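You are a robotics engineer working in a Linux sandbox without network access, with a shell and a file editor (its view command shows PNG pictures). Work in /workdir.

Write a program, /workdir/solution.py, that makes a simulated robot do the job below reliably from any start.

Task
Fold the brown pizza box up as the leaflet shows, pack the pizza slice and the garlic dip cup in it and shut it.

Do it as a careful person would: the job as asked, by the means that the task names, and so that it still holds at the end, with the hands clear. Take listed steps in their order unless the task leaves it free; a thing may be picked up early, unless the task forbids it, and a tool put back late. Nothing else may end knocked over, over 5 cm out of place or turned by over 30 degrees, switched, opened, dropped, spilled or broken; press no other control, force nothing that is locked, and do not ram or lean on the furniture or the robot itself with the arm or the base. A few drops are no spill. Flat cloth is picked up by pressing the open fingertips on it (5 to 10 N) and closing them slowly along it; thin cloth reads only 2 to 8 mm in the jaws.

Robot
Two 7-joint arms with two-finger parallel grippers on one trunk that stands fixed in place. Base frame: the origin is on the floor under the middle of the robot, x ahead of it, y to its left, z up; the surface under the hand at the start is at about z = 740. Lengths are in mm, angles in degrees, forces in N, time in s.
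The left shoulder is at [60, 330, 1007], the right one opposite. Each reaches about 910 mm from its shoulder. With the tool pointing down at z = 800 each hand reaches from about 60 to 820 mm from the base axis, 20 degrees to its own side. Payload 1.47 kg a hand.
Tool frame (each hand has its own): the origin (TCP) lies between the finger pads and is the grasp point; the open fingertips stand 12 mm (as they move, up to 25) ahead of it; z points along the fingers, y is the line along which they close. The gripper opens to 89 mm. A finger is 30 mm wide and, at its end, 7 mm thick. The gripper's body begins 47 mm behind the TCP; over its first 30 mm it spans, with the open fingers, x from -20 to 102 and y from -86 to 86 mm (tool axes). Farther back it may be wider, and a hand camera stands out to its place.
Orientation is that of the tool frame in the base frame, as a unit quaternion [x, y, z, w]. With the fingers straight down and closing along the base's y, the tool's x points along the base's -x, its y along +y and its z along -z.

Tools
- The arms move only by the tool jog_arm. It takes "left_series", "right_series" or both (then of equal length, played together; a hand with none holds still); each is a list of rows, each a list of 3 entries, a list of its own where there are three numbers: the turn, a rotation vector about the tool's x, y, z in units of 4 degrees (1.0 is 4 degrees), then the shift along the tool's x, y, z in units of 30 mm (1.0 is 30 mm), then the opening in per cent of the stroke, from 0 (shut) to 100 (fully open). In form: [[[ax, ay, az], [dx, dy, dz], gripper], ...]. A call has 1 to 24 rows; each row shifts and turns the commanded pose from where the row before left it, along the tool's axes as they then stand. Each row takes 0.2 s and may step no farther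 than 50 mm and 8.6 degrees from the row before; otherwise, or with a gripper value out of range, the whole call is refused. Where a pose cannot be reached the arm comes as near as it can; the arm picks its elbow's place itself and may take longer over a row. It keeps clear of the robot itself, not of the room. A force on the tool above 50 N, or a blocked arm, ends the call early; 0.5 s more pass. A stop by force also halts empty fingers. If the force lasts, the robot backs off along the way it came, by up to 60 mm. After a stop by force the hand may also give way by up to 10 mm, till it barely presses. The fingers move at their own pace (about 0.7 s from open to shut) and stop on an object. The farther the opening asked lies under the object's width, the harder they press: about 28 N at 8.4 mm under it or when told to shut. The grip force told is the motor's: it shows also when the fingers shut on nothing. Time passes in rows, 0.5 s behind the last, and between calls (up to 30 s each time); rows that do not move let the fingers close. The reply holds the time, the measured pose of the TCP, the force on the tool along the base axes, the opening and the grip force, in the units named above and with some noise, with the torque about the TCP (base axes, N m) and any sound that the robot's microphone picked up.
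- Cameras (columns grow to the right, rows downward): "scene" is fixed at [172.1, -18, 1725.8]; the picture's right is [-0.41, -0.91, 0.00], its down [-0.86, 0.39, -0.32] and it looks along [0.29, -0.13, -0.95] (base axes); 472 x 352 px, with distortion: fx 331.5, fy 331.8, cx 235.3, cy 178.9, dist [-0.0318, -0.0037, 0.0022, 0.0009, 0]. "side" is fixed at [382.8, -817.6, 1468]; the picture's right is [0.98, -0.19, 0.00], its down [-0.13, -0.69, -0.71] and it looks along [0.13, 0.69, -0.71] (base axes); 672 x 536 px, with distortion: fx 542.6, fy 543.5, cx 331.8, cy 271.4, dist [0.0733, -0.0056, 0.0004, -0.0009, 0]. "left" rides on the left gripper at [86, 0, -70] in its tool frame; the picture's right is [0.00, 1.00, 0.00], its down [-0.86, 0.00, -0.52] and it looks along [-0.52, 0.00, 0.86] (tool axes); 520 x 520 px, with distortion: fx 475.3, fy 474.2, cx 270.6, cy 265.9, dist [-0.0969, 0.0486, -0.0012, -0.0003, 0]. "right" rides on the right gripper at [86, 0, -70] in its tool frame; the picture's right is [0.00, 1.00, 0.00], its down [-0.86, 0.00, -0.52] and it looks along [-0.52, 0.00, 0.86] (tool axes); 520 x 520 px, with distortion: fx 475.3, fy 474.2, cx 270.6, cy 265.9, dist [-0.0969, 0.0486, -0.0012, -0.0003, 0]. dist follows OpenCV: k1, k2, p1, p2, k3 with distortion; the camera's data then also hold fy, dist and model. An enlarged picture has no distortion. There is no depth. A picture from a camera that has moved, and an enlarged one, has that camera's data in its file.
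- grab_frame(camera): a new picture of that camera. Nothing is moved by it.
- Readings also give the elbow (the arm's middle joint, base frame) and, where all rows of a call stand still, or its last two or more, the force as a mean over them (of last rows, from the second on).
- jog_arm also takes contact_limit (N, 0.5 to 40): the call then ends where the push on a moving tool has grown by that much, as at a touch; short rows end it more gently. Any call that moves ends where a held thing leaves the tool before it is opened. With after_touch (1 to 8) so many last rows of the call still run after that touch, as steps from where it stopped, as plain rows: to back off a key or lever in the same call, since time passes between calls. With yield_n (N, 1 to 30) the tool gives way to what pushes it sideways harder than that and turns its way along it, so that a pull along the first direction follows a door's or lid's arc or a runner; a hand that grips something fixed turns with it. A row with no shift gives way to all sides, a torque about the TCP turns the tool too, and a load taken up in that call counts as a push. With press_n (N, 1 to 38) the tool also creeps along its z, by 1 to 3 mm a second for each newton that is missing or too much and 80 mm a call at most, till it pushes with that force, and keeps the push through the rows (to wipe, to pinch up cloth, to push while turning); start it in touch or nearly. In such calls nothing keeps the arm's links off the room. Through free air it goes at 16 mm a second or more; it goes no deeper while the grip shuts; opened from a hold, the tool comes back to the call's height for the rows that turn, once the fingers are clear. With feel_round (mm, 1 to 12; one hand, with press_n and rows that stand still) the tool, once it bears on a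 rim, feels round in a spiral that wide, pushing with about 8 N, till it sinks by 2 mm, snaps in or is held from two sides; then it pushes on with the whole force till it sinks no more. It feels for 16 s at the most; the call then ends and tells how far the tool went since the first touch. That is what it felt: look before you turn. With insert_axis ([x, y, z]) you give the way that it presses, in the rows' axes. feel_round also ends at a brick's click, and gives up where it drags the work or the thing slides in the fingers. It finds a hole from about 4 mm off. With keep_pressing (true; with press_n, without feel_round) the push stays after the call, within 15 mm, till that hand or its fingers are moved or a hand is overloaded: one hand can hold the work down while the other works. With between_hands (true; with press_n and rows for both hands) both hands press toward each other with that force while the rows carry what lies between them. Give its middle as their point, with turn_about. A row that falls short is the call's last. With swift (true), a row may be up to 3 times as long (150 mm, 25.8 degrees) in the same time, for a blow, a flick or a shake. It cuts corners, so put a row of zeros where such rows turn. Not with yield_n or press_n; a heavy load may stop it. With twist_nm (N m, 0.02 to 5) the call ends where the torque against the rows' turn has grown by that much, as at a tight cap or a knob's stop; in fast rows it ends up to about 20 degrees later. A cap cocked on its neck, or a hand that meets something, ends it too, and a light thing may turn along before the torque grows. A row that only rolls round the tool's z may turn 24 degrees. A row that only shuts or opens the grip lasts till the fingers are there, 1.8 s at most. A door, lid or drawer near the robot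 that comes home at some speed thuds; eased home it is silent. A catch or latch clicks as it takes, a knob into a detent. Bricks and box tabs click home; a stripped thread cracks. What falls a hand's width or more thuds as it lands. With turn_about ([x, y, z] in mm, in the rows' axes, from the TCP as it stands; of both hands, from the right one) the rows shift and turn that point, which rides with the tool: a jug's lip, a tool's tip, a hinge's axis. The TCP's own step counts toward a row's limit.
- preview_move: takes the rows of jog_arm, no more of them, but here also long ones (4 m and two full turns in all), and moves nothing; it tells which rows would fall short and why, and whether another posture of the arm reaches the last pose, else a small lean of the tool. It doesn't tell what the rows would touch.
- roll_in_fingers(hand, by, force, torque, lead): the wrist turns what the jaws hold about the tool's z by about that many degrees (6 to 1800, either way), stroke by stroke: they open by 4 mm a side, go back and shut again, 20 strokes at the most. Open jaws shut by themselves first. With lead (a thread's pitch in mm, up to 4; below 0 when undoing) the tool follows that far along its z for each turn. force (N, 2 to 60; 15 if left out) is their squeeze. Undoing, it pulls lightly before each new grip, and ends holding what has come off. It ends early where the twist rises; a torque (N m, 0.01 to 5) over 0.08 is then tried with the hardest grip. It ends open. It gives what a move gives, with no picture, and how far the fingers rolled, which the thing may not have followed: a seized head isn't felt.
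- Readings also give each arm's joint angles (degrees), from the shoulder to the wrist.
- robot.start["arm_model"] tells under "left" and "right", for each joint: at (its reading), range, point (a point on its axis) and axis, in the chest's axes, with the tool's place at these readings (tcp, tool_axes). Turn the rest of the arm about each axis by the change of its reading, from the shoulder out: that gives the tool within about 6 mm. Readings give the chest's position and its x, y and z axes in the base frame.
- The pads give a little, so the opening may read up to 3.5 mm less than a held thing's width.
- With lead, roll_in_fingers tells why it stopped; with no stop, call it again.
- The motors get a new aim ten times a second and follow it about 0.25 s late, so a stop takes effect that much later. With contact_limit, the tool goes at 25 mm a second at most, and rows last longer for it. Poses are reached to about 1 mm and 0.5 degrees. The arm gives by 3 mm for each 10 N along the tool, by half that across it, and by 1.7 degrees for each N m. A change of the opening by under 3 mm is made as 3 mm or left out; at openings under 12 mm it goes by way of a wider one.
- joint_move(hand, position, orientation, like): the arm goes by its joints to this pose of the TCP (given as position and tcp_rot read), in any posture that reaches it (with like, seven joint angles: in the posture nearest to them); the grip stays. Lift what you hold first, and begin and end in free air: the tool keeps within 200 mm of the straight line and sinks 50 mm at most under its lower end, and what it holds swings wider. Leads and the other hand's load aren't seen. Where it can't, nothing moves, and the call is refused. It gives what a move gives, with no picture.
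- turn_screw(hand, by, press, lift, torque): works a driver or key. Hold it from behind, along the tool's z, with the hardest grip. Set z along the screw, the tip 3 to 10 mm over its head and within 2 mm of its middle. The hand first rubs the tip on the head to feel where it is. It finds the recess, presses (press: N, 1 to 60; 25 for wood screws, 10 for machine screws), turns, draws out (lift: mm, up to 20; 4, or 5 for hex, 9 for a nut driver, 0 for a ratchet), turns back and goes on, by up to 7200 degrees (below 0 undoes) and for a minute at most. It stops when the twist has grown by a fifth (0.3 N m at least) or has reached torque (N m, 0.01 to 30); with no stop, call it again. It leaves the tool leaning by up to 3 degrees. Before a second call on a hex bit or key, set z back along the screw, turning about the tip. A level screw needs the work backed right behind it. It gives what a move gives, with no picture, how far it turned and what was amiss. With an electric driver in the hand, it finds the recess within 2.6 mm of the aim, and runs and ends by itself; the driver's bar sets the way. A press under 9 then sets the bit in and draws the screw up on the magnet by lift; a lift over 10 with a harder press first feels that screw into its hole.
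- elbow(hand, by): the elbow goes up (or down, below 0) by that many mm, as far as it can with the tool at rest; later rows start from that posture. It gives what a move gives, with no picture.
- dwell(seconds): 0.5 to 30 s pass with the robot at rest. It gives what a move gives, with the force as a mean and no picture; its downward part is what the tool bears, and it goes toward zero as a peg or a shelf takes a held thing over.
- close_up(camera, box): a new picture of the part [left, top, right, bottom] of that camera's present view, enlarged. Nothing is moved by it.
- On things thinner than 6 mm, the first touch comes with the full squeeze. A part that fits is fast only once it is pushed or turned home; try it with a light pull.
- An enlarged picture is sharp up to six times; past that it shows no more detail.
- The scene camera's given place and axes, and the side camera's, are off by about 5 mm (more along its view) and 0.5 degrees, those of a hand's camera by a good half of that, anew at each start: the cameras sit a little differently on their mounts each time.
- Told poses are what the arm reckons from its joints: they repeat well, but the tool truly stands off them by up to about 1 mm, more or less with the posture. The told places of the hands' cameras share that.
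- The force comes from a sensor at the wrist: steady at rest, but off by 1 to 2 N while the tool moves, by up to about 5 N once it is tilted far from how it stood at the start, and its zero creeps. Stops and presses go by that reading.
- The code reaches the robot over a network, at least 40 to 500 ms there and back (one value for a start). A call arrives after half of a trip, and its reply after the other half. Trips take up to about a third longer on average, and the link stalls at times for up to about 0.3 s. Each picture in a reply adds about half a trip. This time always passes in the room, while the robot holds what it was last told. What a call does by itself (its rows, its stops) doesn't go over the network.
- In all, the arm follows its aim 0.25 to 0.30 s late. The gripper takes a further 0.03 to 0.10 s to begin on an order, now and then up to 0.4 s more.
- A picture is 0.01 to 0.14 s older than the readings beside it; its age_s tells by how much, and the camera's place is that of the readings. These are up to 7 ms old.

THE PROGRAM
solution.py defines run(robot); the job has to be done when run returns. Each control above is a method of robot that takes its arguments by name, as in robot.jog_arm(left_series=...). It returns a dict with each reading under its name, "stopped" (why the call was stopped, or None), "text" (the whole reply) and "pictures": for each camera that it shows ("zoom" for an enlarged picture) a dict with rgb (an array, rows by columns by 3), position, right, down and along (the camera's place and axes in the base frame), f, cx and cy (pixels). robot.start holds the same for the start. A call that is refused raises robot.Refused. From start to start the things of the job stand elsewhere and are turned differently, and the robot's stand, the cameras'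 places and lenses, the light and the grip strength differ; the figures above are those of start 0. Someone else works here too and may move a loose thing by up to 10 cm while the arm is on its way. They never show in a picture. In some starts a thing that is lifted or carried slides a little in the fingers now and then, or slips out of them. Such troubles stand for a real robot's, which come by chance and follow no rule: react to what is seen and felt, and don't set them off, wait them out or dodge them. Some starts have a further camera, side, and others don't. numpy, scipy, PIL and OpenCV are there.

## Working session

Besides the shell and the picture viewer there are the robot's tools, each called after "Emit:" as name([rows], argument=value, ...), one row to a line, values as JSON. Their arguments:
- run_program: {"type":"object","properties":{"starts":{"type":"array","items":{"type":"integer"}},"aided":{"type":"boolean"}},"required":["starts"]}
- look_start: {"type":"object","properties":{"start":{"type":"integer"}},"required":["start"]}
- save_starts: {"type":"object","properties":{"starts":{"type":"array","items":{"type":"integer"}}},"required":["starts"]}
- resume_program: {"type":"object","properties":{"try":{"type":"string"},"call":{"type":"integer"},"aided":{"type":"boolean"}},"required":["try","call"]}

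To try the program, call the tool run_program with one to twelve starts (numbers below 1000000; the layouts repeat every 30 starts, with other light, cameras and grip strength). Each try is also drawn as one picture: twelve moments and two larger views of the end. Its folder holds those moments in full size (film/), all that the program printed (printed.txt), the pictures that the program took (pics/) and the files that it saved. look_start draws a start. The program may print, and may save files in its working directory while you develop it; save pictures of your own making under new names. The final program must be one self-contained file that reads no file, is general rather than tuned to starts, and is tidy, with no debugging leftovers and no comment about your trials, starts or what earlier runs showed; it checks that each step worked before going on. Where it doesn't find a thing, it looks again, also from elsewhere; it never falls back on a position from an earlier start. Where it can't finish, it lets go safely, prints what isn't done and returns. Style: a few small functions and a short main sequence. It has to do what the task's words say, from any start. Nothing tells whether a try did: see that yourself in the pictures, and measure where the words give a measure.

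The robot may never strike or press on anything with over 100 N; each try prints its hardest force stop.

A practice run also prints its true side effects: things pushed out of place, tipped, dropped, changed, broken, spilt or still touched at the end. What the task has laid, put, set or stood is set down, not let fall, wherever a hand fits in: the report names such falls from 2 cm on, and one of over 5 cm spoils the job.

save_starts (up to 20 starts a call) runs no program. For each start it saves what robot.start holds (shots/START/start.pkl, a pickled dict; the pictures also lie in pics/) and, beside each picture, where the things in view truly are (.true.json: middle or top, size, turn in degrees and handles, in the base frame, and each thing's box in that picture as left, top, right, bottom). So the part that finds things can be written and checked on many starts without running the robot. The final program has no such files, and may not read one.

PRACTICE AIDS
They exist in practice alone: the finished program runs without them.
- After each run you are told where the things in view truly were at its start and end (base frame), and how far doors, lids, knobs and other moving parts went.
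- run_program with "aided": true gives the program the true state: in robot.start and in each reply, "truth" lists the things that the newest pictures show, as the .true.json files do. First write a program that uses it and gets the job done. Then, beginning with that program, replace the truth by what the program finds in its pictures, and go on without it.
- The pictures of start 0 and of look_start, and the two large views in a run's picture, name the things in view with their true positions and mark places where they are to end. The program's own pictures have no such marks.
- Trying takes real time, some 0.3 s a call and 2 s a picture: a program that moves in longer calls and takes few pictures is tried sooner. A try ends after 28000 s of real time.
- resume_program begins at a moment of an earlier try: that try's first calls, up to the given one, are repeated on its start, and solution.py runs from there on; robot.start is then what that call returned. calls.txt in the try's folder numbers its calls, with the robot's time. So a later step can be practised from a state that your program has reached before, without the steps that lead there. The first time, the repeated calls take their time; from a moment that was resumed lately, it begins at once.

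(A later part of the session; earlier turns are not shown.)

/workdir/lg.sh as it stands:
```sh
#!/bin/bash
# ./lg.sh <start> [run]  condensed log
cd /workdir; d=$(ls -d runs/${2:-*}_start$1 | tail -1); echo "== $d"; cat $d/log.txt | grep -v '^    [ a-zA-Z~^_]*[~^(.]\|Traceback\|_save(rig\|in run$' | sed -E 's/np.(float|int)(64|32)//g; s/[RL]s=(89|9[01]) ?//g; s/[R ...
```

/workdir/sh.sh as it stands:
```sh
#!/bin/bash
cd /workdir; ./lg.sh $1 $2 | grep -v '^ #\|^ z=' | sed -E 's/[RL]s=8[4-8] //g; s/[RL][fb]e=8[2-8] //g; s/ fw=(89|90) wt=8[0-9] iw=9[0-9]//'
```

Emit:
run_program(starts=[0,16,10,28,7,21], aided=true)

```text
start 0: the program ran to its end; ended at 529 s after 309 calls; force stops 2, the hardest at 54 N; side effects: none; picture: runs/068_start0/film.png
truly, at the start (base frame, mm): brown pizza box middle [490.0, -152.0, 741.0], turned 144.0 degrees; pizza slice middle [671.0, 59.0, 750.0], turned -93.0 degrees; brown pizza box inside top [489.0, -154.0, 743.0], turned 144.0 degrees; garlic dip cup middle [447.0, 171.0, 752.0], turned -176.0 degrees; brown pizza box back wall middle [423.0, -246.0, 741.0], turned to -0.0 degrees (shut 90.0, open 0.0); brown pizza box right front ear middle [469.0, 8.0, 741.0], turned to -0.0 degrees (shut 90.0, open 0.0); brown pizza box right back ear middle [333.0, -181.0, 741.0], turned to 0.0 degrees (shut 90.0, open 0.0); brown pizza box right side middle [400.0, -88.0, 741.0], turned to 0.0 degrees (shut 90.0, open 0.0); brown pizza box left back ear middle [513.0, -310.0, 741.0], turned to 0.0 degrees (shut 90.0, open 0.0); brown pizza box left side middle [580.0, -217.0, 741.0], turned to 0.0 degrees (shut 90.0, open 0.0); brown pizza box lid middle [359.0, -336.0, 741.0], turned to 0.0 degrees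 (shut 90.0, open 0.0); brown pizza box front wall middle [558.0, -58.0, 741.0], turned to -0.0 degrees (shut 90.0, open 0.0); brown pizza box right lid wing middle [275.0, -280.0, 741.0], turned to 0.0 degrees (shut 90.0, open 0.0); brown pizza box inner wall middle [589.0, -14.0, 741.0], turned to 0.0 degrees (shut 90.0, open 0.0); brown pizza box wall top middle [574.0, -36.0, 741.0], turned to -0.0 degrees (shut 90.0, open 0.0); brown pizza box left lid wing middle [438.0, -397.0, 741.0], turned to 0.0 degrees (shut 90.0, open 0.0)
truly, at the end (base frame, mm): brown pizza box middle [472.0, -164.0, 742.0], turned -180.0 degrees; pizza slice middle [671.0, 59.0, 750.0], turned -93.0 degrees; brown pizza box inside top [472.0, -165.0, 743.0], turned -180.0 degrees; garlic dip cup middle [447.0, 171.0, 752.0], turned -176.0 degrees; brown pizza box inner wall middle [471.0, -55.0, 801.0], turned to 82.5 degrees (shut 90.0, open 0.0); brown pizza box back wall middle [472.0, -279.0, 742.0], turned to -0.0 degrees (shut 90.0, open 0.0); brown pizza box right side middle [385.0, -164.0, 766.0], turned to 89.8 degrees (shut 90.0, open 0.0); brown pizza box left side middle [559.0, -163.0, 766.0], turned to 87.6 degrees (shut 90.0, open 0.0); brown pizza box wall top middle [471.0, -40.0, 782.0], turned to 1.5 degrees (shut 90.0, open 0.0); brown pizza box left back ear middle [568.0, -277.0, 765.0], turned to -16.9 degrees (shut 90.0, open 0.0); brown pizza box right back ear middle [373.0, -276.0, 765.0], turned to -27.4 degrees (shut 90.0, open 0.0); brown pizza box front wall middle [471.0, -57.0, 761.0], turned to 51.9 degrees (shut 90.0, open 0.0); brown pizza box right front ear middle [414.0, -74.0, 766.0], turned to 87.2 degrees (shut 90.0, open 0.0); brown pizza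 box left front ear middle [530.0, -73.0, 767.0], turned to 85.5 degrees (shut 90.0, open 0.0); brown pizza box lid middle [473.0, -390.0, 741.0], turned to 0.0 degrees (shut 90.0, open 0.0); brown pizza box right lid wing middle [372.0, -394.0, 742.0], turned to 0.3 degrees (shut 90.0, open 0.0)
truly, parts that move: brown pizza box back wall turns from 90 (shut) to 0 (open) degrees: -0 at the start, -0.1 to 4.9 on the way, -0 at the end; brown pizza box right front ear turns from 90 (shut) to 0 (open) degrees: -0 at the start, -54.8 to 144.7 on the way, 87.2 at the end; brown pizza box right back ear turns from 90 (shut) to 0 (open) degrees: 0 at the start, -54.8 to 0 on the way, -27.4 at the end; brown pizza box right side turns from 90 (shut) to 0 (open) degrees: 0 at the start, 0 to 153.6 on the way, 89.8 at the end; brown pizza box left back ear turns from 90 (shut) to 0 (open) degrees: 0 at the start, -39 to 0.1 on the way, -16.9 at the end; brown pizza box left side turns from 90 (shut) to 0 (open) degrees: 0 at the start, 0 to 149.5 on the way, 87.6 at the end; brown pizza box lid turns from 90 (shut) to 0 (open) degrees: 0 at the start, -0.5 to 1.2 on the way, 0 at the end; brown pizza box front wall turns from 90 (shut) to 0 (open) degrees: -0 at the start, -0.2 to 90.5 on the way, 51.9 at the end

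start 16: the program ran to its end; ended at 691 s after 328 calls; force stops 1, the hardest at 50 N; side effects: none; picture: runs/068_start16/film.png
truly, at the start (base frame, mm): brown pizza box middle [379.0, -266.0, 741.0], turned -158.0 degrees; pizza slice middle [502.0, 76.0, 750.0], turned 127.0 degrees; brown pizza box inside top [380.0, -268.0, 743.0], turned -158.0 degrees; garlic dip cup middle [334.0, 21.0, 752.0], turned 114.0 degrees; brown pizza box back wall middle [422.0, -374.0, 741.0], turned to -0.0 degrees (shut 90.0, open 0.0); brown pizza box left back ear middle [524.0, -333.0, 741.0], turned to 0.0 degrees (shut 90.0, open 0.0); brown pizza box left side middle [482.0, -226.0, 741.0], turned to 0.0 degrees (shut 90.0, open 0.0); brown pizza box right back ear middle [319.0, -414.0, 741.0], turned to 0.0 degrees (shut 90.0, open 0.0); brown pizza box right side middle [277.0, -307.0, 741.0], turned to 0.0 degrees (shut 90.0, open 0.0); brown pizza box lid middle [462.0, -477.0, 741.0], turned to 0.0 degrees (shut 90.0, open 0.0); brown pizza box front wall middle [337.0, -159.0, 741.0], turned to -0.0 degrees (shut 90.0, open 0.0); brown pizza box left lid wing middle [557.0, -443.0, 741.0], turned to 0.0 degrees (shut 90.0, open 0.0); brown pizza box left front ear middle [439.0, -117.0, 741.0], turned to -0.0 degrees (shut 90.0, open 0.0); brown pizza box wall top middle [327.0, -133.0, 741.0], turned to -0.0 degrees (shut 90.0, open 0.0); brown pizza box right lid wing middle [370.0, -517.0, 741.0], turned to 0.0 degrees (shut 90.0, open 0.0); brown pizza box right front ear middle [234.0, -198.0, 741.0], turned to -0.0 degrees (shut 90.0, open 0.0)
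truly, at the end (base frame, mm): brown pizza box middle [442.0, -233.0, 741.0], turned -173.0 degrees; pizza slice middle [502.0, 76.0, 750.0], turned 127.0 degrees; brown pizza box inside top [442.0, -235.0, 743.0], turned -173.0 degrees; garlic dip cup middle [334.0, 21.0, 752.0], turned 114.0 degrees; brown pizza box back wall middle [456.0, -348.0, 742.0], turned to 0.2 degrees (shut 90.0, open 0.0); brown pizza box inner wall middle [429.0, -127.0, 793.0], turned to 74.5 degrees (shut 90.0, open 0.0); brown pizza box right back ear middle [357.0, -357.0, 766.0], turned to -28.1 degrees (shut 90.0, open 0.0); brown pizza box left back ear middle [548.0, -336.0, 765.0], turned to -12.4 degrees (shut 90.0, open 0.0); brown pizza box right side middle [356.0, -244.0, 766.0], turned to 90.4 degrees (shut 90.0, open 0.0); brown pizza box left side middle [529.0, -223.0, 766.0], turned to 87.2 degrees (shut 90.0, open 0.0); brown pizza box wall top middle [427.0, -107.0, 778.0], turned to 31.2 degrees (shut 90.0, open 0.0); brown pizza box left front ear middle [489.0, -136.0, 767.0], turned to 84.1 degrees (shut 90.0, open 0.0); brown pizza box front wall middle [429.0, -125.0, 758.0], turned to 43.9 degrees (shut 90.0, open 0.0); brown pizza box right front ear middle [374.0, -151.0, 765.0], turned to 87.2 degrees (shut 90.0, open 0.0); brown pizza box lid middle [469.0, -458.0, 742.0], turned to -0.2 degrees (shut 90.0, open 0.0); brown pizza box right lid wing middle [369.0, -473.0, 742.0], turned to 0.1 degrees (shut 90.0, open 0.0)
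truly, parts that move: brown pizza box back wall turns from 90 (shut) to 0 (open) degrees: -0 at the start, -0.1 to 1.5 on the way, 0.2 at the end; brown pizza box left back ear turns from 90 (shut) to 0 (open) degrees: 0 at the start, -28.3 to 0.2 on the way, -12.4 at the end; brown pizza box left side turns from 90 (shut) to 0 (open) degrees: 0 at the start, 0 to 146.9 on the way, 87.2 at the end; brown pizza box right back ear turns from 90 (shut) to 0 (open) degrees: 0 at the start, -56 to 0.1 on the way, -28.1 at the end; brown pizza box right side turns from 90 (shut) to 0 (open) degrees: 0 at the start, 0 to 153.9 on the way, 90.4 at the end; brown pizza box lid turns from 90 (shut) to 0 (open) degrees: 0 at the start, -0.6 to 0.1 on the way, -0.2 at the end; brown pizza box front wall turns from 90 (shut) to 0 (open) degrees: -0 at the start, -0.2 to 90.6 on the way, 43.9 at the end; brown pizza box left lid wing turns from 90 (shut) to 0 (open) degrees: 0 at the start, 0 to 0.3 on the way, 0.2 at the end

start 10: the program ran to its end; ended at 567 s after 335 calls; force stops 0; side effects: none; picture: runs/068_start10/film.png
truly, at the start (base frame, mm): brown pizza box middle [619.0, -76.0, 741.0], turned -172.0 degrees; pizza slice middle [577.0, 204.0, 750.0], turned 7.0 degrees; brown pizza box inside top [619.0, -77.0, 743.0], turned -172.0 degrees; garlic dip cup middle [476.0, 120.0, 752.0], turned -98.0 degrees; brown pizza box inner wall middle [595.0, 93.0, 741.0], turned to 0.0 degrees (shut 90.0, open 0.0); brown pizza box right front ear middle [493.0, 25.0, 741.0], turned to -0.0 degrees (shut 90.0, open 0.0); brown pizza box wall top middle [599.0, 66.0, 741.0], turned to -0.0 degrees (shut 90.0, open 0.0); brown pizza box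 front wall middle [603.0, 39.0, 741.0], turned to -0.0 degrees (shut 90.0, open 0.0); brown pizza box right side middle [510.0, -92.0, 741.0], turned to 0.0 degrees (shut 90.0, open 0.0); brown pizza box right back ear middle [527.0, -205.0, 741.0], turned to 0.0 degrees (shut 90.0, open 0.0); brown pizza box left front ear middle [712.0, 57.0, 741.0], turned to -0.0 degrees (shut 90.0, open 0.0); brown pizza box back wall middle [636.0, -190.0, 741.0], turned to -0.0 degrees (shut 90.0, open 0.0); brown pizza box right lid wing middle [553.0, -317.0, 741.0], turned to 0.0 degrees (shut 90.0, open 0.0)
truly, at the end (base frame, mm): brown pizza box middle [532.0, -153.0, 741.0], turned -180.0 degrees; pizza slice middle [577.0, 204.0, 750.0], turned 7.0 degrees; brown pizza box inside top [532.0, -154.0, 743.0], turned -180.0 degrees; garlic dip cup middle [476.0, 120.0, 752.0], turned -98.0 degrees; brown pizza box inner wall middle [531.0, -53.0, 796.0], turned to 72.6 degrees (shut 90.0, open 0.0); brown pizza box wall top middle [531.0, -31.0, 783.0], turned to 31.8 degrees (shut 90.0, open 0.0); brown pizza box back wall middle [533.0, -269.0, 742.0], turned to 0.4 degrees (shut 90.0, open 0.0); brown pizza box left back ear middle [625.0, -267.0, 765.0], turned to -7.8 degrees (shut 90.0, open 0.0); brown pizza box left side middle [620.0, -152.0, 766.0], turned to 84.8 degrees (shut 90.0, open 0.0); brown pizza box right back ear middle [434.0, -266.0, 765.0], turned to -26.6 degrees (shut 90.0, open 0.0); brown pizza box right side middle [445.0, -153.0, 766.0], turned to 89.8 degrees (shut 90.0, open 0.0); brown pizza box front wall middle [531.0, -46.0, 761.0], turned to 52.1 degrees (shut 90.0, open 0.0); brown pizza box left front ear middle [591.0, -61.0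, 768.0], turned to 83.3 degrees (shut 90.0, open 0.0); brown pizza box right front ear middle [474.0, -64.0, 766.0], turned to 87.3 degrees (shut 90.0, open 0.0); brown pizza box lid middle [533.0, -379.0, 742.0], turned to -0.5 degrees (shut 90.0, open 0.0); brown pizza box left lid wing middle [634.0, -382.0, 742.0], turned to 0.2 degrees (shut 90.0, open 0.0)
truly, parts that move: brown pizza box inner wall turns from 90 (shut) to 0 (open) degrees: 0 at the start, 0 to 122.9 on the way, 72.6 at the end; brown pizza box right front ear turns from 90 (shut) to 0 (open) degrees: -0 at the start, -54.7 to 145.3 on the way, 87.3 at the end; brown pizza box wall top turns from 90 (shut) to 0 (open) degrees: -0 at the start, -2.9 to 59 on the way, 31.8 at the end; brown pizza box front wall turns from 90 (shut) to 0 (open) degrees: -0 at the start, -0.2 to 90.7 on the way, 52.1 at the end; brown pizza box right side turns from 90 (shut) to 0 (open) degrees: 0 at the start, 0 to 153.5 on the way, 89.8 at the end; brown pizza box right back ear turns from 90 (shut) to 0 (open) degrees: 0 at the start, -54.7 to 0 on the way, -26.6 at the end; brown pizza box left front ear turns from 90 (shut) to 0 (open) degrees: -0 at the start, -22.2 to 145.5 on the way, 83.3 at the end; brown pizza box back wall turns from 90 (shut) to 0 (open) degrees: -0 at the start, -0.1 to 0.6 on the way, 0.4 at the end

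start 28: the program ran to its end; ended at 522 s after 305 calls; force stops 0; side effects: none; picture: runs/068_start28/film.png
truly, at the start (base frame, mm): brown pizza box middle [488.0, 40.0, 741.0], turned 175.0 degrees; pizza slice middle [776.0, 80.0, 750.0], turned -74.0 degrees; brown pizza box inside top [488.0, 38.0, 743.0], turned 175.0 degrees; garlic dip cup middle [593.0, 333.0, 752.0], turned -110.0 degrees; brown pizza box lid middle [467.0, -185.0, 741.0], turned to 0.0 degrees (shut 90.0, open 0.0); brown pizza box back wall middle [478.0, -75.0, 741.0], turned to -0.0 degrees (shut 90.0, open 0.0); brown pizza box right lid wing middle [366.0, -179.0, 741.0], turned to 0.0 degrees (shut 90.0, open 0.0); brown pizza box right back ear middle [368.0, -64.0, 741.0], turned to 0.0 degrees (shut 90.0, open 0.0); brown pizza box left lid wing middle [567.0, -198.0, 741.0], turned to 0.0 degrees (shut 90.0, open 0.0); brown pizza box right front ear middle [390.0, 167.0, 741.0], turned to -0.0 degrees (shut 90.0, open 0.0); brown pizza box left back ear middle [588.0, -85.0, 741.0], turned to 0.0 degrees (shut 90.0, open 0.0); brown pizza box lid flap middle [457.0, -291.0, 741.0], turned to 0.0 degrees (shut 90.0, open 0.0); brown pizza box inner wall middle [505.0, 209.0, 741.0], turned to 0.0 degrees (shut 90.0, open 0.0); brown pizza box wall top middle [502.0, 183.0, 741.0], turned to -0.0 degrees (shut 90.0, open 0.0); brown pizza box front wall middle [499.0, 155.0, 741.0], turned to -0.0 degrees (shut 90.0, open 0.0); brown pizza box right side middle [378.0, 51.0, 741.0], turned to 0.0 degrees (shut 90.0, open 0.0)
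truly, at the end (base frame, mm): brown pizza box middle [523.0, -126.0, 741.0], turned -179.0 degrees; pizza slice middle [776.0, 80.0, 750.0], turned -74.0 degrees; brown pizza box inside top [524.0, -127.0, 743.0], turned -179.0 degrees; garlic dip cup middle [593.0, 333.0, 752.0], turned -110.0 degrees; brown pizza box back wall middle [525.0, -241.0, 742.0], turned to 0.1 degrees (shut 90.0, open 0.0); brown pizza box left back ear middle [619.0, -239.0, 765.0], turned to -12.0 degrees (shut 90.0, open 0.0); brown pizza box left side middle [612.0, -124.0, 766.0], turned to 86.4 degrees (shut 90.0, open 0.0); brown pizza box right side middle [437.0, -127.0, 766.0], turned to 89.3 degrees (shut 90.0, open 0.0); brown pizza box right back ear middle [427.0, -240.0, 765.0], turned to -24.4 degrees (shut 90.0, open 0.0); brown pizza box inner wall middle [522.0, -25.0, 796.0], turned to 72.6 degrees (shut 90.0, open 0.0); brown pizza box left front ear middle [581.0, -34.0, 767.0], turned to 84.5 degrees (shut 90.0, open 0.0); brown pizza box right front ear middle [465.0, -37.0, 766.0], turned to 86.8 degrees (shut 90.0, open 0.0); brown pizza box wall top middle [522.0, -4.0, 783.0], turned to 30.8 degrees (shut 90.0, open 0.0); brown pizza box front wall middle [522.0, -19.0, 761.0], turned to 51.8 degrees (shut 90.0, open 0.0); brown pizza box lid middle [527.0, -352.0, 742.0], turned to -0.1 degrees (shut 90.0, open 0.0); brown pizza box left lid wing middle [628.0, -354.0, 742.0], turned to 0.2 degrees (shut 90.0, open 0.0)
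truly, parts that move: brown pizza box lid turns from 90 (shut) to 0 (open) degrees: 0 at the start, -0.5 to 0.1 on the way, -0.1 at the end; brown pizza box back wall turns from 90 (shut) to 0 (open) degrees: -0 at the start, -0.2 to 0.5 on the way, 0.1 at the end; brown pizza box right lid wing turns from 90 (shut) to 0 (open) degrees: 0 at the start, 0 to 0.2 on the way, 0.2 at the end; brown pizza box right back ear turns from 90 (shut) to 0 (open) degrees: 0 at the start, -51.5 to 0 on the way, -24.4 at the end; brown pizza box left lid wing turns from 90 (shut) to 0 (open) degrees: 0 at the start, 0 to 0.2 on the way, 0.2 at the end; brown pizza box right front ear turns from 90 (shut) to 0 (open) degrees: -0 at the start, -51.6 to 144.5 on the way, 86.8 at the end; brown pizza box left back ear turns from 90 (shut) to 0 (open) degrees: 0 at the start, -27.9 to 0.1 on the way, -12 at the end; brown pizza box lid flap turns from 90 (shut) to 0 (open) degrees: 0 at the start, 0 to 0.2 on the way, 0.1 at the end

start 7: the program ran to its end; ended at 571 s after 329 calls; force stops 0; side effects: none; picture: runs/068_start7/film.png
truly, at the start (base frame, mm): brown pizza box middle [405.0, 31.0, 741.0], turned -154.0 degrees; pizza slice middle [632.0, 328.0, 750.0], turned -101.0 degrees; brown pizza box inside top [406.0, 29.0, 743.0], turned -154.0 degrees; garlic dip cup middle [461.0, 267.0, 752.0], turned -85.0 degrees; brown pizza box back wall middle [455.0, -74.0, 741.0], turned to -0.0 degrees (shut 90.0, open 0.0); brown pizza box left back ear middle [554.0, -26.0, 741.0], turned to 0.0 degrees (shut 90.0, open 0.0); brown pizza box left side middle [505.0, 78.0, 741.0], turned to 0.0 degrees (shut 90.0, open 0.0); brown pizza box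 right back ear middle [355.0, -121.0, 741.0], turned to 0.0 degrees (shut 90.0, open 0.0); brown pizza box lid middle [503.0, -174.0, 741.0], turned to 0.0 degrees (shut 90.0, open 0.0); brown pizza box right side middle [305.0, -17.0, 741.0], turned to 0.0 degrees (shut 90.0, open 0.0); brown pizza box left lid wing middle [595.0, -133.0, 741.0], turned to 0.0 degrees (shut 90.0, open 0.0); brown pizza box front wall middle [355.0, 135.0, 741.0], turned to -0.0 degrees (shut 90.0, open 0.0); pizza box leaflet middle [741.0, -91.0, 873.0], turned -74.0 degrees; brown pizza box right lid wing middle [413.0, -220.0, 741.0], turned to 0.0 degrees (shut 90.0, open 0.0); brown pizza box left front ear middle [454.0, 184.0, 741.0], turned to -0.0 degrees (shut 90.0, open 0.0); brown pizza box wall top middle [343.0, 160.0, 741.0], turned to -0.0 degrees (shut 90.0, open 0.0)
truly, at the end (base frame, mm): brown pizza box middle [441.0, -114.0, 741.0], turned -177.0 degrees; pizza slice middle [632.0, 328.0, 750.0], turned -101.0 degrees; brown pizza box inside top [441.0, -116.0, 743.0], turned -177.0 degrees; garlic dip cup middle [461.0, 267.0, 752.0], turned -85.0 degrees; brown pizza box inner wall middle [435.0, -14.0, 795.0], turned to 73.2 degrees (shut 90.0, open 0.0); brown pizza box back wall middle [447.0, -230.0, 742.0], turned to 0.0 degrees (shut 90.0, open 0.0); brown pizza box right side middle [354.0, -119.0, 766.0], turned to 90.0 degrees (shut 90.0, open 0.0); brown pizza box right back ear middle [348.0, -232.0, 765.0], turned to -27.1 degrees (shut 90.0, open 0.0); brown pizza box left back ear middle [541.0, -223.0, 765.0], turned to -13.7 degrees (shut 90.0, open 0.0); brown pizza box left side middle [528.0, -109.0, 766.0], turned to 86.9 degrees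 (shut 90.0, open 0.0); brown pizza box wall top middle [434.0, 7.0, 783.0], turned to 32.1 degrees (shut 90.0, open 0.0); brown pizza box front wall middle [434.0, -8.0, 760.0], turned to 51.6 degrees (shut 90.0, open 0.0); brown pizza box left front ear middle [494.0, -20.0, 767.0], turned to 84.9 degrees (shut 90.0, open 0.0); brown pizza box right front ear middle [378.0, -28.0, 766.0], turned to 87.3 degrees (shut 90.0, open 0.0); brown pizza box lid middle [454.0, -340.0, 742.0], turned to -0.0 degrees (shut 90.0, open 0.0); brown pizza box right lid wing middle [353.0, -349.0, 742.0], turned to 0.3 degrees (shut 90.0, open 0.0)
truly, parts that move: brown pizza box back wall turns from 90 (shut) to 0 (open) degrees: -0 at the start, -0.1 to 0.6 on the way, 0 at the end; brown pizza box left back ear turns from 90 (shut) to 0 (open) degrees: 0 at the start, -32.3 to 0.2 on the way, -13.7 at the end; brown pizza box left side turns from 90 (shut) to 0 (open) degrees: 0 at the start, 0 to 147.9 on the way, 86.9 at the end; brown pizza box right back ear turns from 90 (shut) to 0 (open) degrees: 0 at the start, -55.7 to 0 on the way, -27.1 at the end; brown pizza box lid turns from 90 (shut) to 0 (open) degrees: 0 at the start, -0.6 to 0.1 on the way, -0 at the end; brown pizza box right side turns from 90 (shut) to 0 (open) degrees: 0 at the start, 0 to 153.8 on the way, 90 at the end; brown pizza box left lid wing turns from 90 (shut) to 0 (open) degrees: 0 at the start, 0 to 0.3 on the way, 0.2 at the end; brown pizza box front wall turns from 90 (shut) to 0 (open) degrees: -0 at the start, -0.2 to 90.6 on the way, 51.6 at the end

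start 21: the program ran to its end; ended at 606 s after 318 calls; force stops 1, the hardest at 51 N; side effects: none; picture: runs/068_start21/film.png
truly, at the start (base frame, mm): brown pizza box middle [356.0, -142.0, 741.0], turned -165.0 degrees; pizza slice middle [467.0, 212.0, 750.0], turned 87.0 degrees; brown pizza box inside top [356.0, -144.0, 743.0], turned -165.0 degrees; garlic dip cup middle [337.0, 178.0, 752.0], turned 39.0 degrees; brown pizza box left front ear middle [432.0, 0.0, 741.0], turned to -0.0 degrees (shut 90.0, open 0.0); brown pizza box back wall middle [386.0, -254.0, 741.0], turned to -0.0 degrees (shut 90.0, open 0.0); brown pizza box left back ear middle [492.0, -224.0, 741.0], turned to 0.0 degrees (shut 90.0, open 0.0); brown pizza box left side middle [462.0, -113.0, 741.0], turned to 0.0 degrees (shut 90.0, open 0.0); brown pizza box inner wall middle [311.0, 22.0, 741.0], turned to 0.0 degrees (shut 90.0, open 0.0); brown pizza box wall top middle [318.0, -4.0, 741.0], turned to -0.0 degrees (shut 90.0, open 0.0); brown pizza box front wall middle [325.0, -30.0, 741.0], turned to -0.0 degrees (shut 90.0, open 0.0); brown pizza box right back ear middle [279.0, -282.0, 741.0], turned to 0.0 degrees (shut 90.0, open 0.0); brown pizza box lid middle [415.0, -360.0, 741.0], turned to 0.0 degrees (shut 90.0, open 0.0); brown pizza box left lid wing middle [513.0, -337.0, 741.0], turned to 0.0 degrees (shut 90.0, open 0.0); brown pizza box right side middle [249.0, -171.0, 741.0], turned to 0.0 degrees (shut 90.0, open 0.0); brown pizza box right lid wing middle [318.0, -390.0, 741.0], turned to 0.0 degrees (shut 90.0, open 0.0)
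truly, at the end (base frame, mm): brown pizza box middle [437.0, -134.0, 741.0], turned -176.0 degrees; pizza slice middle [467.0, 212.0, 750.0], turned 87.0 degrees; brown pizza box inside top [438.0, -136.0, 743.0], turned -176.0 degrees; garlic dip cup middle [337.0, 178.0, 752.0], turned 39.0 degrees; brown pizza box inner wall middle [430.0, -33.0, 796.0], turned to 72.6 degrees (shut 90.0, open 0.0); brown pizza box back wall middle [446.0, -250.0, 742.0], turned to 0.0 degrees (shut 90.0, open 0.0); brown pizza box wall top middle [429.0, -12.0, 782.0], turned to 30.8 degrees (shut 90.0, open 0.0); brown pizza box left back ear middle [539.0, -242.0, 765.0], turned to -10.6 degrees (shut 90.0, open 0.0); brown pizza box left side middle [525.0, -128.0, 766.0], turned to 86.2 degrees (shut 90.0, open 0.0); brown pizza box right side middle [352.0, -140.0, 766.0], turned to 91.5 degrees (shut 90.0, open 0.0); brown pizza box right back ear middle [345.0, -252.0, 766.0], turned to -33.5 degrees (shut 90.0, open 0.0); brown pizza box front wall middle [430.0, -28.0, 760.0], turned to 51.3 degrees (shut 90.0, open 0.0); brown pizza box right front ear middle [374.0, -50.0, 765.0], turned to 88.5 degrees (shut 90.0, open 0.0); brown pizza box left front ear middle [490.0, -39.0, 767.0], turned to 84.3 degrees (shut 90.0, open 0.0); brown pizza box lid middle [454.0, -360.0, 742.0], turned to -0.0 degrees (shut 90.0, open 0.0); brown pizza box left lid wing middle [555.0, -356.0, 742.0], turned to 0.1 degrees (shut 90.0, open 0.0)
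truly, parts that move: brown pizza box left front ear turns from 90 (shut) to 0 (open) degrees: -0 at the start, -27.8 to 145.3 on the way, 84.3 at the end; brown pizza box back wall turns from 90 (shut) to 0 (open) degrees: -0 at the start, -0.1 to 7.1 on the way, 0 at the end; brown pizza box left back ear turns from 90 (shut) to 0 (open) degrees: 0 at the start, -27.7 to 0.1 on the way, -10.6 at the end; brown pizza box left side turns from 90 (shut) to 0 (open) degrees: 0 at the start, 0 to 146.2 on the way, 86.2 at the end; brown pizza box inner wall turns from 90 (shut) to 0 (open) degrees: 0 at the start, 0 to 124 on the way, 72.6 at the end; brown pizza box wall top turns from 90 (shut) to 0 (open) degrees: -0 at the start, -2.4 to 58.5 on the way, 30.8 at the end; brown pizza box front wall turns from 90 (shut) to 0 (open) degrees: -0 at the start, -0.2 to 90.6 on the way, 51.3 at the end; brown pizza box right back ear turns from 90 (shut) to 0 (open) degrees: 0 at the start, -63.7 to 0.1 on the way, -33.5 at the end
```

```bash
cd /workdir; cat > tr.sh <<'E'
#!/bin/bash
# ./tr.sh <run no>: troubles of each start of a run
cd /workdir; for d in runs/$1_start*; do echo "== $d: $(grep -c . $d/log.txt) lines; $(grep STEP $d/log.txt | tail -1)"; grep -n "^[a-z][a-z ]*: \|MISS\|FAILED\|RESIST\|flipped\|Error\|>> .*reach\|thud\|stopped\|^end" $d/log.txt | cut -c1-${W:-170} | head -${N:-14}; done
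E
chmod +x tr.sh; ./tr.sh 068
```

```text
== runs/068_start0: 172 lines; STEP 7 inner wall #191 t=338 at [ 477.9 -148.6] -1
122:inner wall: the tabs do not click in
124:   >> left hand out of reach, approached as far as the arm can: row 1 (row 1: joint 6 at its end (1 is at the shoulder); short by 7.0 mm and 0.0 degrees)
146:   stopped: stopped in row 2 (right hand): the force on the tool passed its limit at 54 N (the readings are from after the
147:inner wall: stopped in row 2 (right hand): the force on the tool passed its limit at 54 N (the readings are from after the stop); the commanded pose is now the measur
169:   stopped: stopped in row 2 (right hand): the force on the tool passed its limit at 50 N (the readings are from after the
170:inner wall: stopped in row 2 (right hand): the force on the tool passed its limit at 50 N (the readings are from after the stop); the commanded pose is now the measur
172:FAILED 7
== runs/068_start10: 179 lines; STEP 7 inner wall #192 t=342 at [ 530.2 -152.3] -0
123:inner wall: the tabs do not click in
150:inner wall: the tabs do not click in
177:inner wall: the tabs do not click in
179:FAILED 7
== runs/068_start16: 166 lines; STEP 7 inner wall #218 t=473 at [ 442.2 -233.3] 6
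25:   stopped: stopped in row 3 (left hand): the force on the tool passed its limit at 50 N (the readings are from after the 
26:near side wall: stopped in row 3 (left hand): the force on the tool passed its limit at 50 N (the readings are from after the stop); the commanded pose is now the meas
132:inner wall: the tabs do not click in
136:MISSED 5   #271 t=579 box[0.6 1.6] yaw0.4 | Rs=90 Ls=87 Rfe=88 Lfe=85 fw=52 wt=31 iw=74 Rbe=-28 Lbe=-12
137:MISSED 0   #273 t=581 box[0.6 1.6] yaw0.4 | Rs=90 Ls=87 Rfe=88 Lfe=85 fw=52 wt=31 iw=74 Rbe=-28 Lbe=-12
138:inner wall: the box is not where it was
164:inner wall: the tabs do not click in
166:FAILED 7
== runs/068_start21: 176 lines; STEP 7 inner wall #189 t=378 at [ 437.3 -127.5] 3
122:inner wall: the tabs do not click in
124:   >> left hand out of reach, approached as far as the arm can: row 4 (row 4: joint 6 at its end (1 is at the shoulder); short by 30.0 mm and 0.0 degrees)
145:   stopped: stopped in row 2 (right hand): the force on the tool passed its limit at 51 N (the readings are from after the
146:inner wall: stopped in row 2 (right hand): the force on the tool passed its limit at 51 N (the readings are from after the stop); the commanded pose is now the measur
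148:   >> left hand out of reach, approached as far as the arm can: row 12 (row 12: the arm would meet the other arm; short by 9.0 mm and 0.0 degrees)
149:   >> left hand out of reach, approached as far as the arm can: row 3 (row 3: joint 6 at its end (1 is at the shoulder); short by 14.0 mm and 0.0 degrees)
174:inner wall: the tabs do not click in
176:FAILED 7
== runs/068_start28: 159 lines; STEP 7 inner wall #191 t=343 at [ 521.5 -123.5] 0
123:inner wall: the tabs do not click in
150:inner wall: the tabs do not click in
155:MISSED 6   #297 t=512 box[ 2.8 -1.5] yaw-0.0 | Rs=89 Ls=86 Rfe=87 Lfe=84 fw=52 wt=31 iw=73 Rbe=-24 Lbe=-12
156:MISSED 0   #299 t=514 box[ 2.8 -1.5] yaw-0.0 | Rs=89 Ls=86 Rfe=87 Lfe=84 fw=52 wt=31 iw=73 Rbe=-24 Lbe=-12
157:inner wall: the box is not where it was
159:FAILED 7
== runs/068_start7: 177 lines; STEP 7 inner wall #189 t=343 at [ 442.6 -114.7] 3
121:inner wall: the tabs do not click in
123:   >> left hand out of reach, approached as far as the arm can: row 4 (row 4: joint 6 at its end (1 is at the shoulder); short by 19.0 mm and 0.0 degrees)
148:inner wall: the tabs do not click in
150:   >> left hand out of reach, approached as far as the arm can: row 4 (row 4: joint 6 at its end (1 is at the shoulder); short by 19.0 mm and 0.0 degrees)
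175:inner wall: the tabs do not click in
177:FAILED 7
```

```bash
cd /workdir; ./lg.sh 28 068 | sed -n '1,124p' | sed -E 's/[RL]s=8[4-8] //g; s/[RL][fb]e=8[2-8] //g' | cut -c1-130 | grep -v '^ 1[45][0-9] R\|^ z=\|^edge\|^bent'; echo; ./lg.sh 28 063 | awk '/STEP 6 /{p=1} /STEP 8 /{p=0} p' | sed -E 's/[RL]s=8[4-8] //g; s/[RL][fb]e=8[2-8] //g' | grep -v '^ z='| cut -c1-130
```

```text
== runs/068_start28
STEP 0 make room #0 t=0 at [450. -115.] 0
survey 147 #8 t=9 box[-1.2 -2.7] yaw0.7 | 
place ((36.75), (520), (-120), 0, (44.0))
locate 81 #10 t=15 box[0.2 -2.] yaw0.7 | 
press L p[0.6 129. 29.4] F[-1.8 1.7 10.6] g50.8 R p[1. -261.8 29.8] F[-1. -0.7 9.9] g50.8 | 
slid L p[35.2 -39.3 29.8] F[-0.1 0.7 6.5] g50.0 R p[76.3 -422.2 29.6] F[-1. 4.7 9.6] g50.5 | 
slid #25 t=45 box[-5.7 25.] yaw-0.2 | 
survey 118 #33 t=56 box[-1.9 -2.7] yaw0.7 | 
place ((36.75), (520), (-120), 0, (44.0))
locate 73 #35 t=62 box[-0.9 -3.6] yaw0.2 | 
press L p[1.1 127.3 29.4] F[-2.3 2.7 10.2] g52.0 R p[1.4 -262.3 29.6] F[-0.8 -0. 9.6] g51.2 | 
slid L p[6.4 104.4 29.6] F[0.7 4. 6.9] g51.2 R p[11.2 -287.7 29.9] F[0.6 0.5 7.2] g50.5 | 
slid #50 t=90 box[0.8 1.2] yaw-0.6 | 
survey 141 #58 t=100 box[-1.8 -2.7] yaw0.3 | 
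place ((36.75), (520), (-120), 0, (44.0))
STEP 1 calibrate the cameras #58 t=100 at [522.9 -120.4] -0
calib 653 {'left': array([1.8, -0.8, 0.8, 0.2, 0.1, -0.]), 'right': array([-0.6, -0.3, -3.6, -0.2, -0.1, -0.1])} #67 t=114 box[0.4
STEP 2 near side wall #67 t=114 at [520.6 -123.2] 0
hold L p[-1.3 40.1 30.4] F[2. -0.4 20.7] g37.2 | 
hold L p[-3.4 39.8 29.7] F[5. -0.6 28.6] g39.2 | 
hold L p[-3.9 39.7 29.5] F[4.5 -0.2 33.] g39.5 | 
locate 42 #76 t=132 box[1.4 0.2] yaw0.1 | 
 standing 49
 lift z0=-0.1 at=-3.1 F0=[1.5 -0.7 0.4] F=[-15.5 0.7 3.2]
released #87 t=150 box[3.4 1.2] yaw1.1 | Rs=12
hook R p[-58.1 -21.5 55.7] e[-3.1 -0.2 0.2] F[-5. 0.1 4.4] g89.2 | Rs=67
 162 R p[-4.2 -22.6 41.6] e[-1.5 -0.4 5.7] F[-4.5 -0. 13.5] g89.2 | Rs=149 
locate 42 #100 t=174 box[0.8 0.7] yaw0.2 | 
 standing 90
STEP 3 far side wall #100 t=174 at [523.2 -123.7] 1
hold L p[-3.9 40.3 29.7] F[-3.4 -0.6 33.4] g38.5 | 
locate 42 #103 t=177 box[1.2 0.4] yaw0.1 | 
 standing 50
 lift z0=0.2 at=-0.7 F0=[1.4 -0.5 0.] F=[16.1 0.3 3.1]
released #115 t=195 box[-1.8 0.5] yaw-0.9 | Ls=15 
hook R p[58.9 -21.6 55.6] e[2. 0.5 -0.4] F[6.2 -0.2 -0.7] g88.8 | Ls=70 
 162 R p[8.5 -21.7 43.7] e[5.8 0.5 7.8] F[5.3 -0.3 12.2] g89.2 | Ls=145 
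locate 41 #128 t=220 box[1.5 0.6] yaw-0.2 | 
 standing 87
STEP 4 near front ear #128 t=220 at [520.5 -123.7] 0
hold R p[-0.2 -66.4 29.1] F[1. 0.7 28.9] g46.0 | 
hold R p[-0.9 -66.5 29.1] F[1.1 0.8 33.3] g46.0 | 
locate 84 #140 t=240 box[0.7 0.1] yaw-0.1 | 
ear L p[-75.3 84.4 52.4] e[1.6 -0.1 -0.1] F[-0.7 1.4 -1.] g22.8 | Rfe=144 
locate 84 #146 t=257 box[0.3 0.2] yaw-0.2 | 
STEP 5 far front ear #146 t=257 at [521.7 -123.2] 0
hold R p[-2.2 -67. 29.] F[0.1 -0.2 34.1] g46.5 | 
locate 84 #149 t=259 box[0.5 0.2] yaw-0.2 | 
ear L p[77.3 85.3 52.1] e[0.3 0.8 -0.4] F[1. -0. 0.9] g22.8 | Lfe=144 
locate 90 #155 t=276 box[0.2 0.3] yaw-0.2 | 
STEP 6 front wall #155 t=276 at [521.8 -123.3] 0
hold R p[-2.3 -66.7 29.] F[-0.4 -4. 34.6] g46.8 | 
locate 83 #158 t=281 box[0.5 0.4] yaw-0.2 | 
 lift z0=-0.0 at=-1.2 F0=[0.1 -0. -0.3] F=[-1. 16.6 5.1]
released #169 t=299 box[1.5 -0.6] yaw-0.2 | iw=18 
hook L p[-1.1 116.7 55.1] e[0.5 2.5 0.9] F[0.1 4.2 1.5] g88.8 | fw=4 wt=13 iw=54 
hooked L p[-5.9 134.2 54.9] e[0.4 1.2 0.1] F[1.3 2.6 0.8] g30.0 | fw=4 wt=11 iw=71 
pinched L p[-5.5 145.4 48.1] e[0.8 3. 4.7] F[-3.3 7.4 9.2] g3.2 | wt=5 iw=86 
up L p[-5.5 90.3 102.5] e[0.8 -1.2 11.7] F[-3.9 5.2 16.3] g3.2 | Ls=83 fw=90 wt=-3 iw=3 
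78 -3.0 L p[-5.5 102.8 100.7] e[4. -1.1 17.3] F[-2. 6.7 23.9] g3.2 | Ls=83 fw=78 wt=-2 iw=14 
70 -6.0 L p[-5.7 113. 96.8] e[5.8 2.6 15.9] F[-1. 11.1 23.5] g3.2 | Ls=83 fw=65 iw=26 
62 -7.5 L p[-5.5 123.2 90.] e[7.9 8.2 13.] F[2.4 15.5 20.1] g3.5 | Ls=83 fw=51 wt=3 iw=38 
54 -6.6 L p[-5.5 127.9 85.1] e[8.3 9.9 11.4] F[3.2 17.3 18.3] g4.0 | Ls=83 fw=43 wt=5 iw=46 
46 -5.2 L p[-5.7 132. 78.6] e[8.4 12.8 8.7] F[4.9 19.6 15.8] g4.8 | Ls=83 fw=34 wt=7 iw=54 
38 -3.3 L p[-6.1 133.6 71.6] e[8.1 14.9 5.9] F[3.8 21.4 13.5] g6.0 | Ls=83 fw=26 wt=9 iw=64 
30 -0.9 L p[-6.6 131.4 66.8] e[6.3 15.2 4.5] F[3.6 20.1 11.1] g6.0 | Ls=83 fw=20 wt=10 iw=73 
22 1.1 L p[-6.4 128.6 60.1] e[5.2 15.1 2.] F[0.3 20.2 8.3] g6.0 | Ls=83 fw=14 wt=11 iw=83 
14 2.3 L p[-6.5 127.2 53.6] e[3.7 14.7 0.5] F[1.4 18.5 5.8] g4.8 | Ls=83 fw=8 wt=11 iw=92 
6 2.8 L p[-6.4 125.5 45.8] e[2.5 13. -1.] F[-0.7 16.2 3.4] g3.5 | Ls=83 fw=1 wt=11 iw=102 
back L p[-5.9 78.6 98.3] e[0.3 -0.3 9.7] F[-2.2 5.3 16.3] g3.5 | Ls=82 fw=83 wt=-1 iw=31 
creased #191 t=343 box[1.5 -2.6] yaw0.8 | Ls=82 fw=41 iw=50 
STEP 7 inner wall #191 t=343 at [521.5 -123.5] 0
hold R p[-1.4 -69.1 28.6] F[1. -1.1 33.6] g47.5 | Ls=82 fw=41 iw=50 
locate 20 #194 t=346 box[1.4 -0.1] yaw0.4 | Ls=82 fw=41 iw=50 
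56 70 L p[-5.4 132.8 85.5] e[0.7 -0.4 0.8] F[0.4 1.2 0.2] g41.5 | Ls=82 fw=61 wt=3 iw=67 
63 94 L p[-5.2 114.7 75.5] e[0.9 -0. 1.4] F[1.1 0.7 1.9] g41.5 | Ls=82 fw=71 wt=6 iw=85 
75 83 L p[-6.1 103.2 79.6] e[0. -0.4 1.3] F[0. 1.2 0.7] g38.8 | Ls=82 fw=76 wt=5 iw=81 
87 72 L p[-6. 94.2 79.9] e[0.1 0.6 0.9] F[-0.6 2.1 1.1] g39.5 | Ls=82 fw=85 wt=4 iw=74 
87 90 L p[-5.1 87.4 74.9] e[1.1 -0.2 1.5] F[0.9 0.8 1.6] g38.8 | Ls=82 fw=87 wt=6 iw=87 
87 105 L p[-6. 82.1 69.6] e[0.1 -0.7 1.8] F[-0.5 0.8 2.5] g38.8 | Ls=82 fw=89 wt=8 iw=98 
87 120 L p[-5.5 77.4 62.2] e[0.7 -0.9 3.2] F[0. 0.6 3.9] g39.2 | Ls=82 fw=91 wt=10 iw=108 
88 132 L p[-4.9 74. 57.9] e[1.3 -2. 5.3] F[-1.1 0.7 7.1] g39.5 | Ls=83 fw=91 wt=14 iw=113 
88 145 L p[-5.1 73.1 55.4] e[1.1 -3.8 9.] F[-2.1 -1.1 12.] g39.2 | fw=90 wt=18 iw=115 
89 158 L p[-5.1 73.2 52.8] e[1.2 -5.6 12.3] F[-4.9 0.1 18.2] g36.8 | fw=91 wt=27 iw=115 
w29 L p[-4.6 76.6 48.3] e[1.7 -2.4 7.8] F[-2. 0.4 10.7] g31.2 | fw=90 wt=35 iw=116 
w25 L p[-4.5 79.8 45.] e[1.7 -1.9 3.9] F[1.8 -1.8 3.7] g26.8 | fw=90 wt=38 iw=122 
w21 L p[-4.5 80.9 44.4] e[1.7 -2.8 2.9] F[2.9 -2.8 2.] g24.0 | fw=90 wt=40 iw=124 
w17 L p[-4.7 83. 44.7] e[1.6 -2.3 2.9] F[1.9 -3. 0.9] g20.5 | fw=90 wt=46 iw=123 
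w13 L p[-4.9 84.3 44.6] e[1.4 -2.7 2.4] F[2.1 -2.9 0.7] g17.5 | fw=90 wt=51 iw=123 
w9 L p[-4.8 85.8 44.6] e[1.5 -2.7 2.1] F[2.3 -3.4 0.4] g14.8 | fw=91 wt=58 iw=121 
open L p[-5.3 85.4 45.1] e[1. -3.1 2.6] F[-0.1 -1.5 1.6] g35.5 | fw=89 wt=47 iw=115 
top L p[-3.3 87.9 80.7] F[0.1 0.5 0.] g0.0 | fw=51 wt=32 iw=86 
top L p[-2.7 87.2 79.8] e[0.6 -0.7 1.6] F[-0.9 0. 2.5] g0.0 | fw=52 wt=32 iw=86 
top L p[-2.6 86.7 79.2] e[0.7 -1.2 3.5] F[-0.6 -0.4 4.6] g0.0 | fw=52 wt=32 iw=87 
top L p[-2.5 86.2 77.9] e[0.8 -1.7 4.7] F[-1. -0.6 6.2] g0.0 | fw=53 wt=32 iw=89 
inner wall: the tabs do not click in

STEP 6 front wall #155 t=267 at [521.4 -126.1] 0
locate 85 #157 t=271 box[0.5 0.] yaw-0.4 | 
 lift z0=0.1 at=-1.2 F0=[0.3 0.2 -0.3] F=[-0. 12. 3.7]
released #168 t=289 box[0.5 -2.] yaw-0.4 | wt=6 iw=11 
edge L p[-1.7 144.8 20.9] F[0.7 1.1 0.1] g88.8 | wt=6 iw=11 
hook L p[-1.2 115.9 56.6] e[0.5 2.4 1.4] F[-1.1 4.8 2.4] g88.8 | fw=4 wt=24 iw=43 
hooked L p[-5.4 134.1 56.] e[0.9 1.1 1.2] F[1.2 2.6 0.7] g31.2 | fw=5 wt=21 iw=57 
pinched L p[-5.1 144.6 47.5] e[1.1 2.2 4.1] F[-0.3 5.1 6.1] g3.2 | wt=19 iw=71 
up L p[-5.4 90.5 100.1] e[0.8 -1. 9.3] F[-1.7 3.3 12.1] g3.2 | Ls=83 fw=88 wt=5 iw=-3 
78 6.0 L p[-5.2 97.6 99.4] e[1. -3.6 15.6] F[-5. 4.4 21.5] g3.2 | Ls=83 fw=81 wt=6 iw=3 
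70 12.0 L p[-5. 102.5 97.6] e[1.2 -2.9 21.2] F[-8.9 8.9 29.8] g3.2 | Ls=83 fw=75 wt=9 iw=6 
62 14.2 L p[-3.9 113.5 89.9] e[2.3 3.9 17.7] F[-8.5 14.6 28.7] g3.2 | Ls=83 fw=62 wt=13 iw=16 
54 15.7 L p[-3.3 123.5 82.3] e[2.9 10.3 14.] F[-9.6 21.3 25.9] g3.5 | Ls=83 fw=47 wt=18 iw=28 
46 16.6 L p[-2.3 129.9 72.9] e[3.9 13.8 8.2] F[-5.4 22.9 18.9] g4.0 | Ls=83 fw=34 wt=21 iw=39 
38 19.6 L p[-1.6 132.6 64.5] e[4.7 15.9 5.] F[-3.5 23.4 14.3] g4.0 | Ls=83 fw=23 wt=24 iw=47 
30 21.4 L p[-1.9 130.8 57.7] e[4.3 17. 2.3] F[-0.4 22.4 10.] g4.0 | Ls=83 fw=14 wt=34 iw=51 
22 22.3 L p[-1.9 125.6 52.5] e[4.3 14.4 1.1] F[0.5 18.7 6.4] g4.0 | Ls=83 fw=7 wt=66 iw=31 
14 23.0 L p[-1.9 122.1 46.9] e[4.3 14. -0.3] F[1.7 15.9 4.] g3.5 | Ls=83 fw=1 wt=79 iw=28 
6 22.7 L p[-2. 118. 44.7] e[4.2 12.5 1.9] F[0.8 15.8 6.5] g3.5 | Ls=83 wt=88 iw=25 
back L p[-5.2 81.1 91.3] e[1. 2.2 2.7] F[0.9 4.4 4.1] g3.2 | Ls=82 fw=76 wt=38 iw=-3 
creased #190 t=332 box[1.5 -5.] yaw0.6 | Ls=82 fw=35 wt=43 iw=11 
STEP 7 inner wall #190 t=332 at [521.5 -126.] 0
locate 20 #192 t=334 box[1.4 -0.2] yaw0.1 | Ls=82 fw=35 wt=43 iw=11 
56 70 L p[-5. 132.6 85.1] e[1.1 -0.6 0.4] F[0.5 0.9 -0.1] g42.0 | Ls=82 fw=52 wt=58 iw=19 
63 94 L p[-5.5 114.2 74.7] e[0.6 -0.5 0.6] F[0.8 1.6 0.8] g42.0 | Ls=82 fw=60 wt=70 iw=26 
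75 83 L p[-5.4 103.5 79.1] e[0.8 -0.1 0.8] F[-0.2 2.4 1.4] g37.2 | Ls=82 fw=75 wt=60 iw=22 
87 72 L p[-5.4 94.3 79.6] e[0.7 0.7 0.6] F[0.4 3. 0.4] g38.5 | Ls=82 fw=85 wt=54 iw=19 
87 90 L p[-4.7 87. 75.1] e[1.4 -0.7 1.7] F[1. 2. 1.7] g38.0 | Ls=83 Lfe=94 fw=88 wt=57 iw=30 
87 105 L p[-5.7 82.1 68.6] e[0.4 -0.7 0.8] F[0.4 0.8 1.9] g38.0 | Rfe=94 Lfe=94 fw=89 wt=68 iw=34 
87 120 L p[-5.1 77.6 60.6] e[1. -0.7 1.6] F[-0.6 0.4 1.9] g40.8 | fw=88 wt=80 iw=38 
88 132 L p[-5.1 75.4 55.] e[1.1 -0.6 2.4] F[0.1 0.7 3.1] g38.5 | fw=89 wt=87 iw=41 
88 145 L p[-5.3 75.9 48.4] e[0.9 -1. 2.] F[-0.2 0.6 2.8] g36.0 | fw=89 wt=95 iw=46 
89 158 L p[-5.4 77.7 43.8] e[0.9 -1.1 3.3] F[0.2 -0.2 3.9] g34.0 | fw=90 wt=97 iw=56 
w29 L p[-5.1 78.8 43.4] e[1.1 -1. 2.7] F[0.4 0.7 3.2] g31.2 | fw=90 wt=97 iw=60 
w25 L p[-5. 78.8 43.6] e[1.2 -2.9 2.5] F[1. -1.3 2.8] g29.5 | fw=90 wt=94 iw=64 
w21 L p[-5.1 80.2 44.1] e[1.1 -2.4 2.8] F[-0.5 -0.2 4.5] g26.5 | fw=90 wt=84 iw=78 
w17 L p[-5. 82.3 44.8] e[1.3 -1.8 3.2] F[-0. -0.5 4.5] g22.5 | fw=90 wt=75 iw=92 lid=-1
w13 L p[-5. 84.1 45.1] e[1.3 -1.9 3.1] F[0.2 -0.7 4.1] g18.8 | fw=90 wt=70 iw=104 lid=-1
w9 L p[-5. 86.4 45.6] e[1.2 -1.5 3.2] F[-0.2 0.8 5.1] g14.5 | fw=90 wt=70 iw=110 lid=-1
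open L p[-5.2 86.8 45.7] e[1. -1. 3.3] F[0. 0.3 -0.1] g35.2 | fw=90 wt=76 iw=103 lid=-1
 >> heard: click, click
top L p[-3.1 87.2 78.3] F[-0. -0.5 -0.4] g0.0 | fw=90 wt=81 iw=98 lid=-1
```

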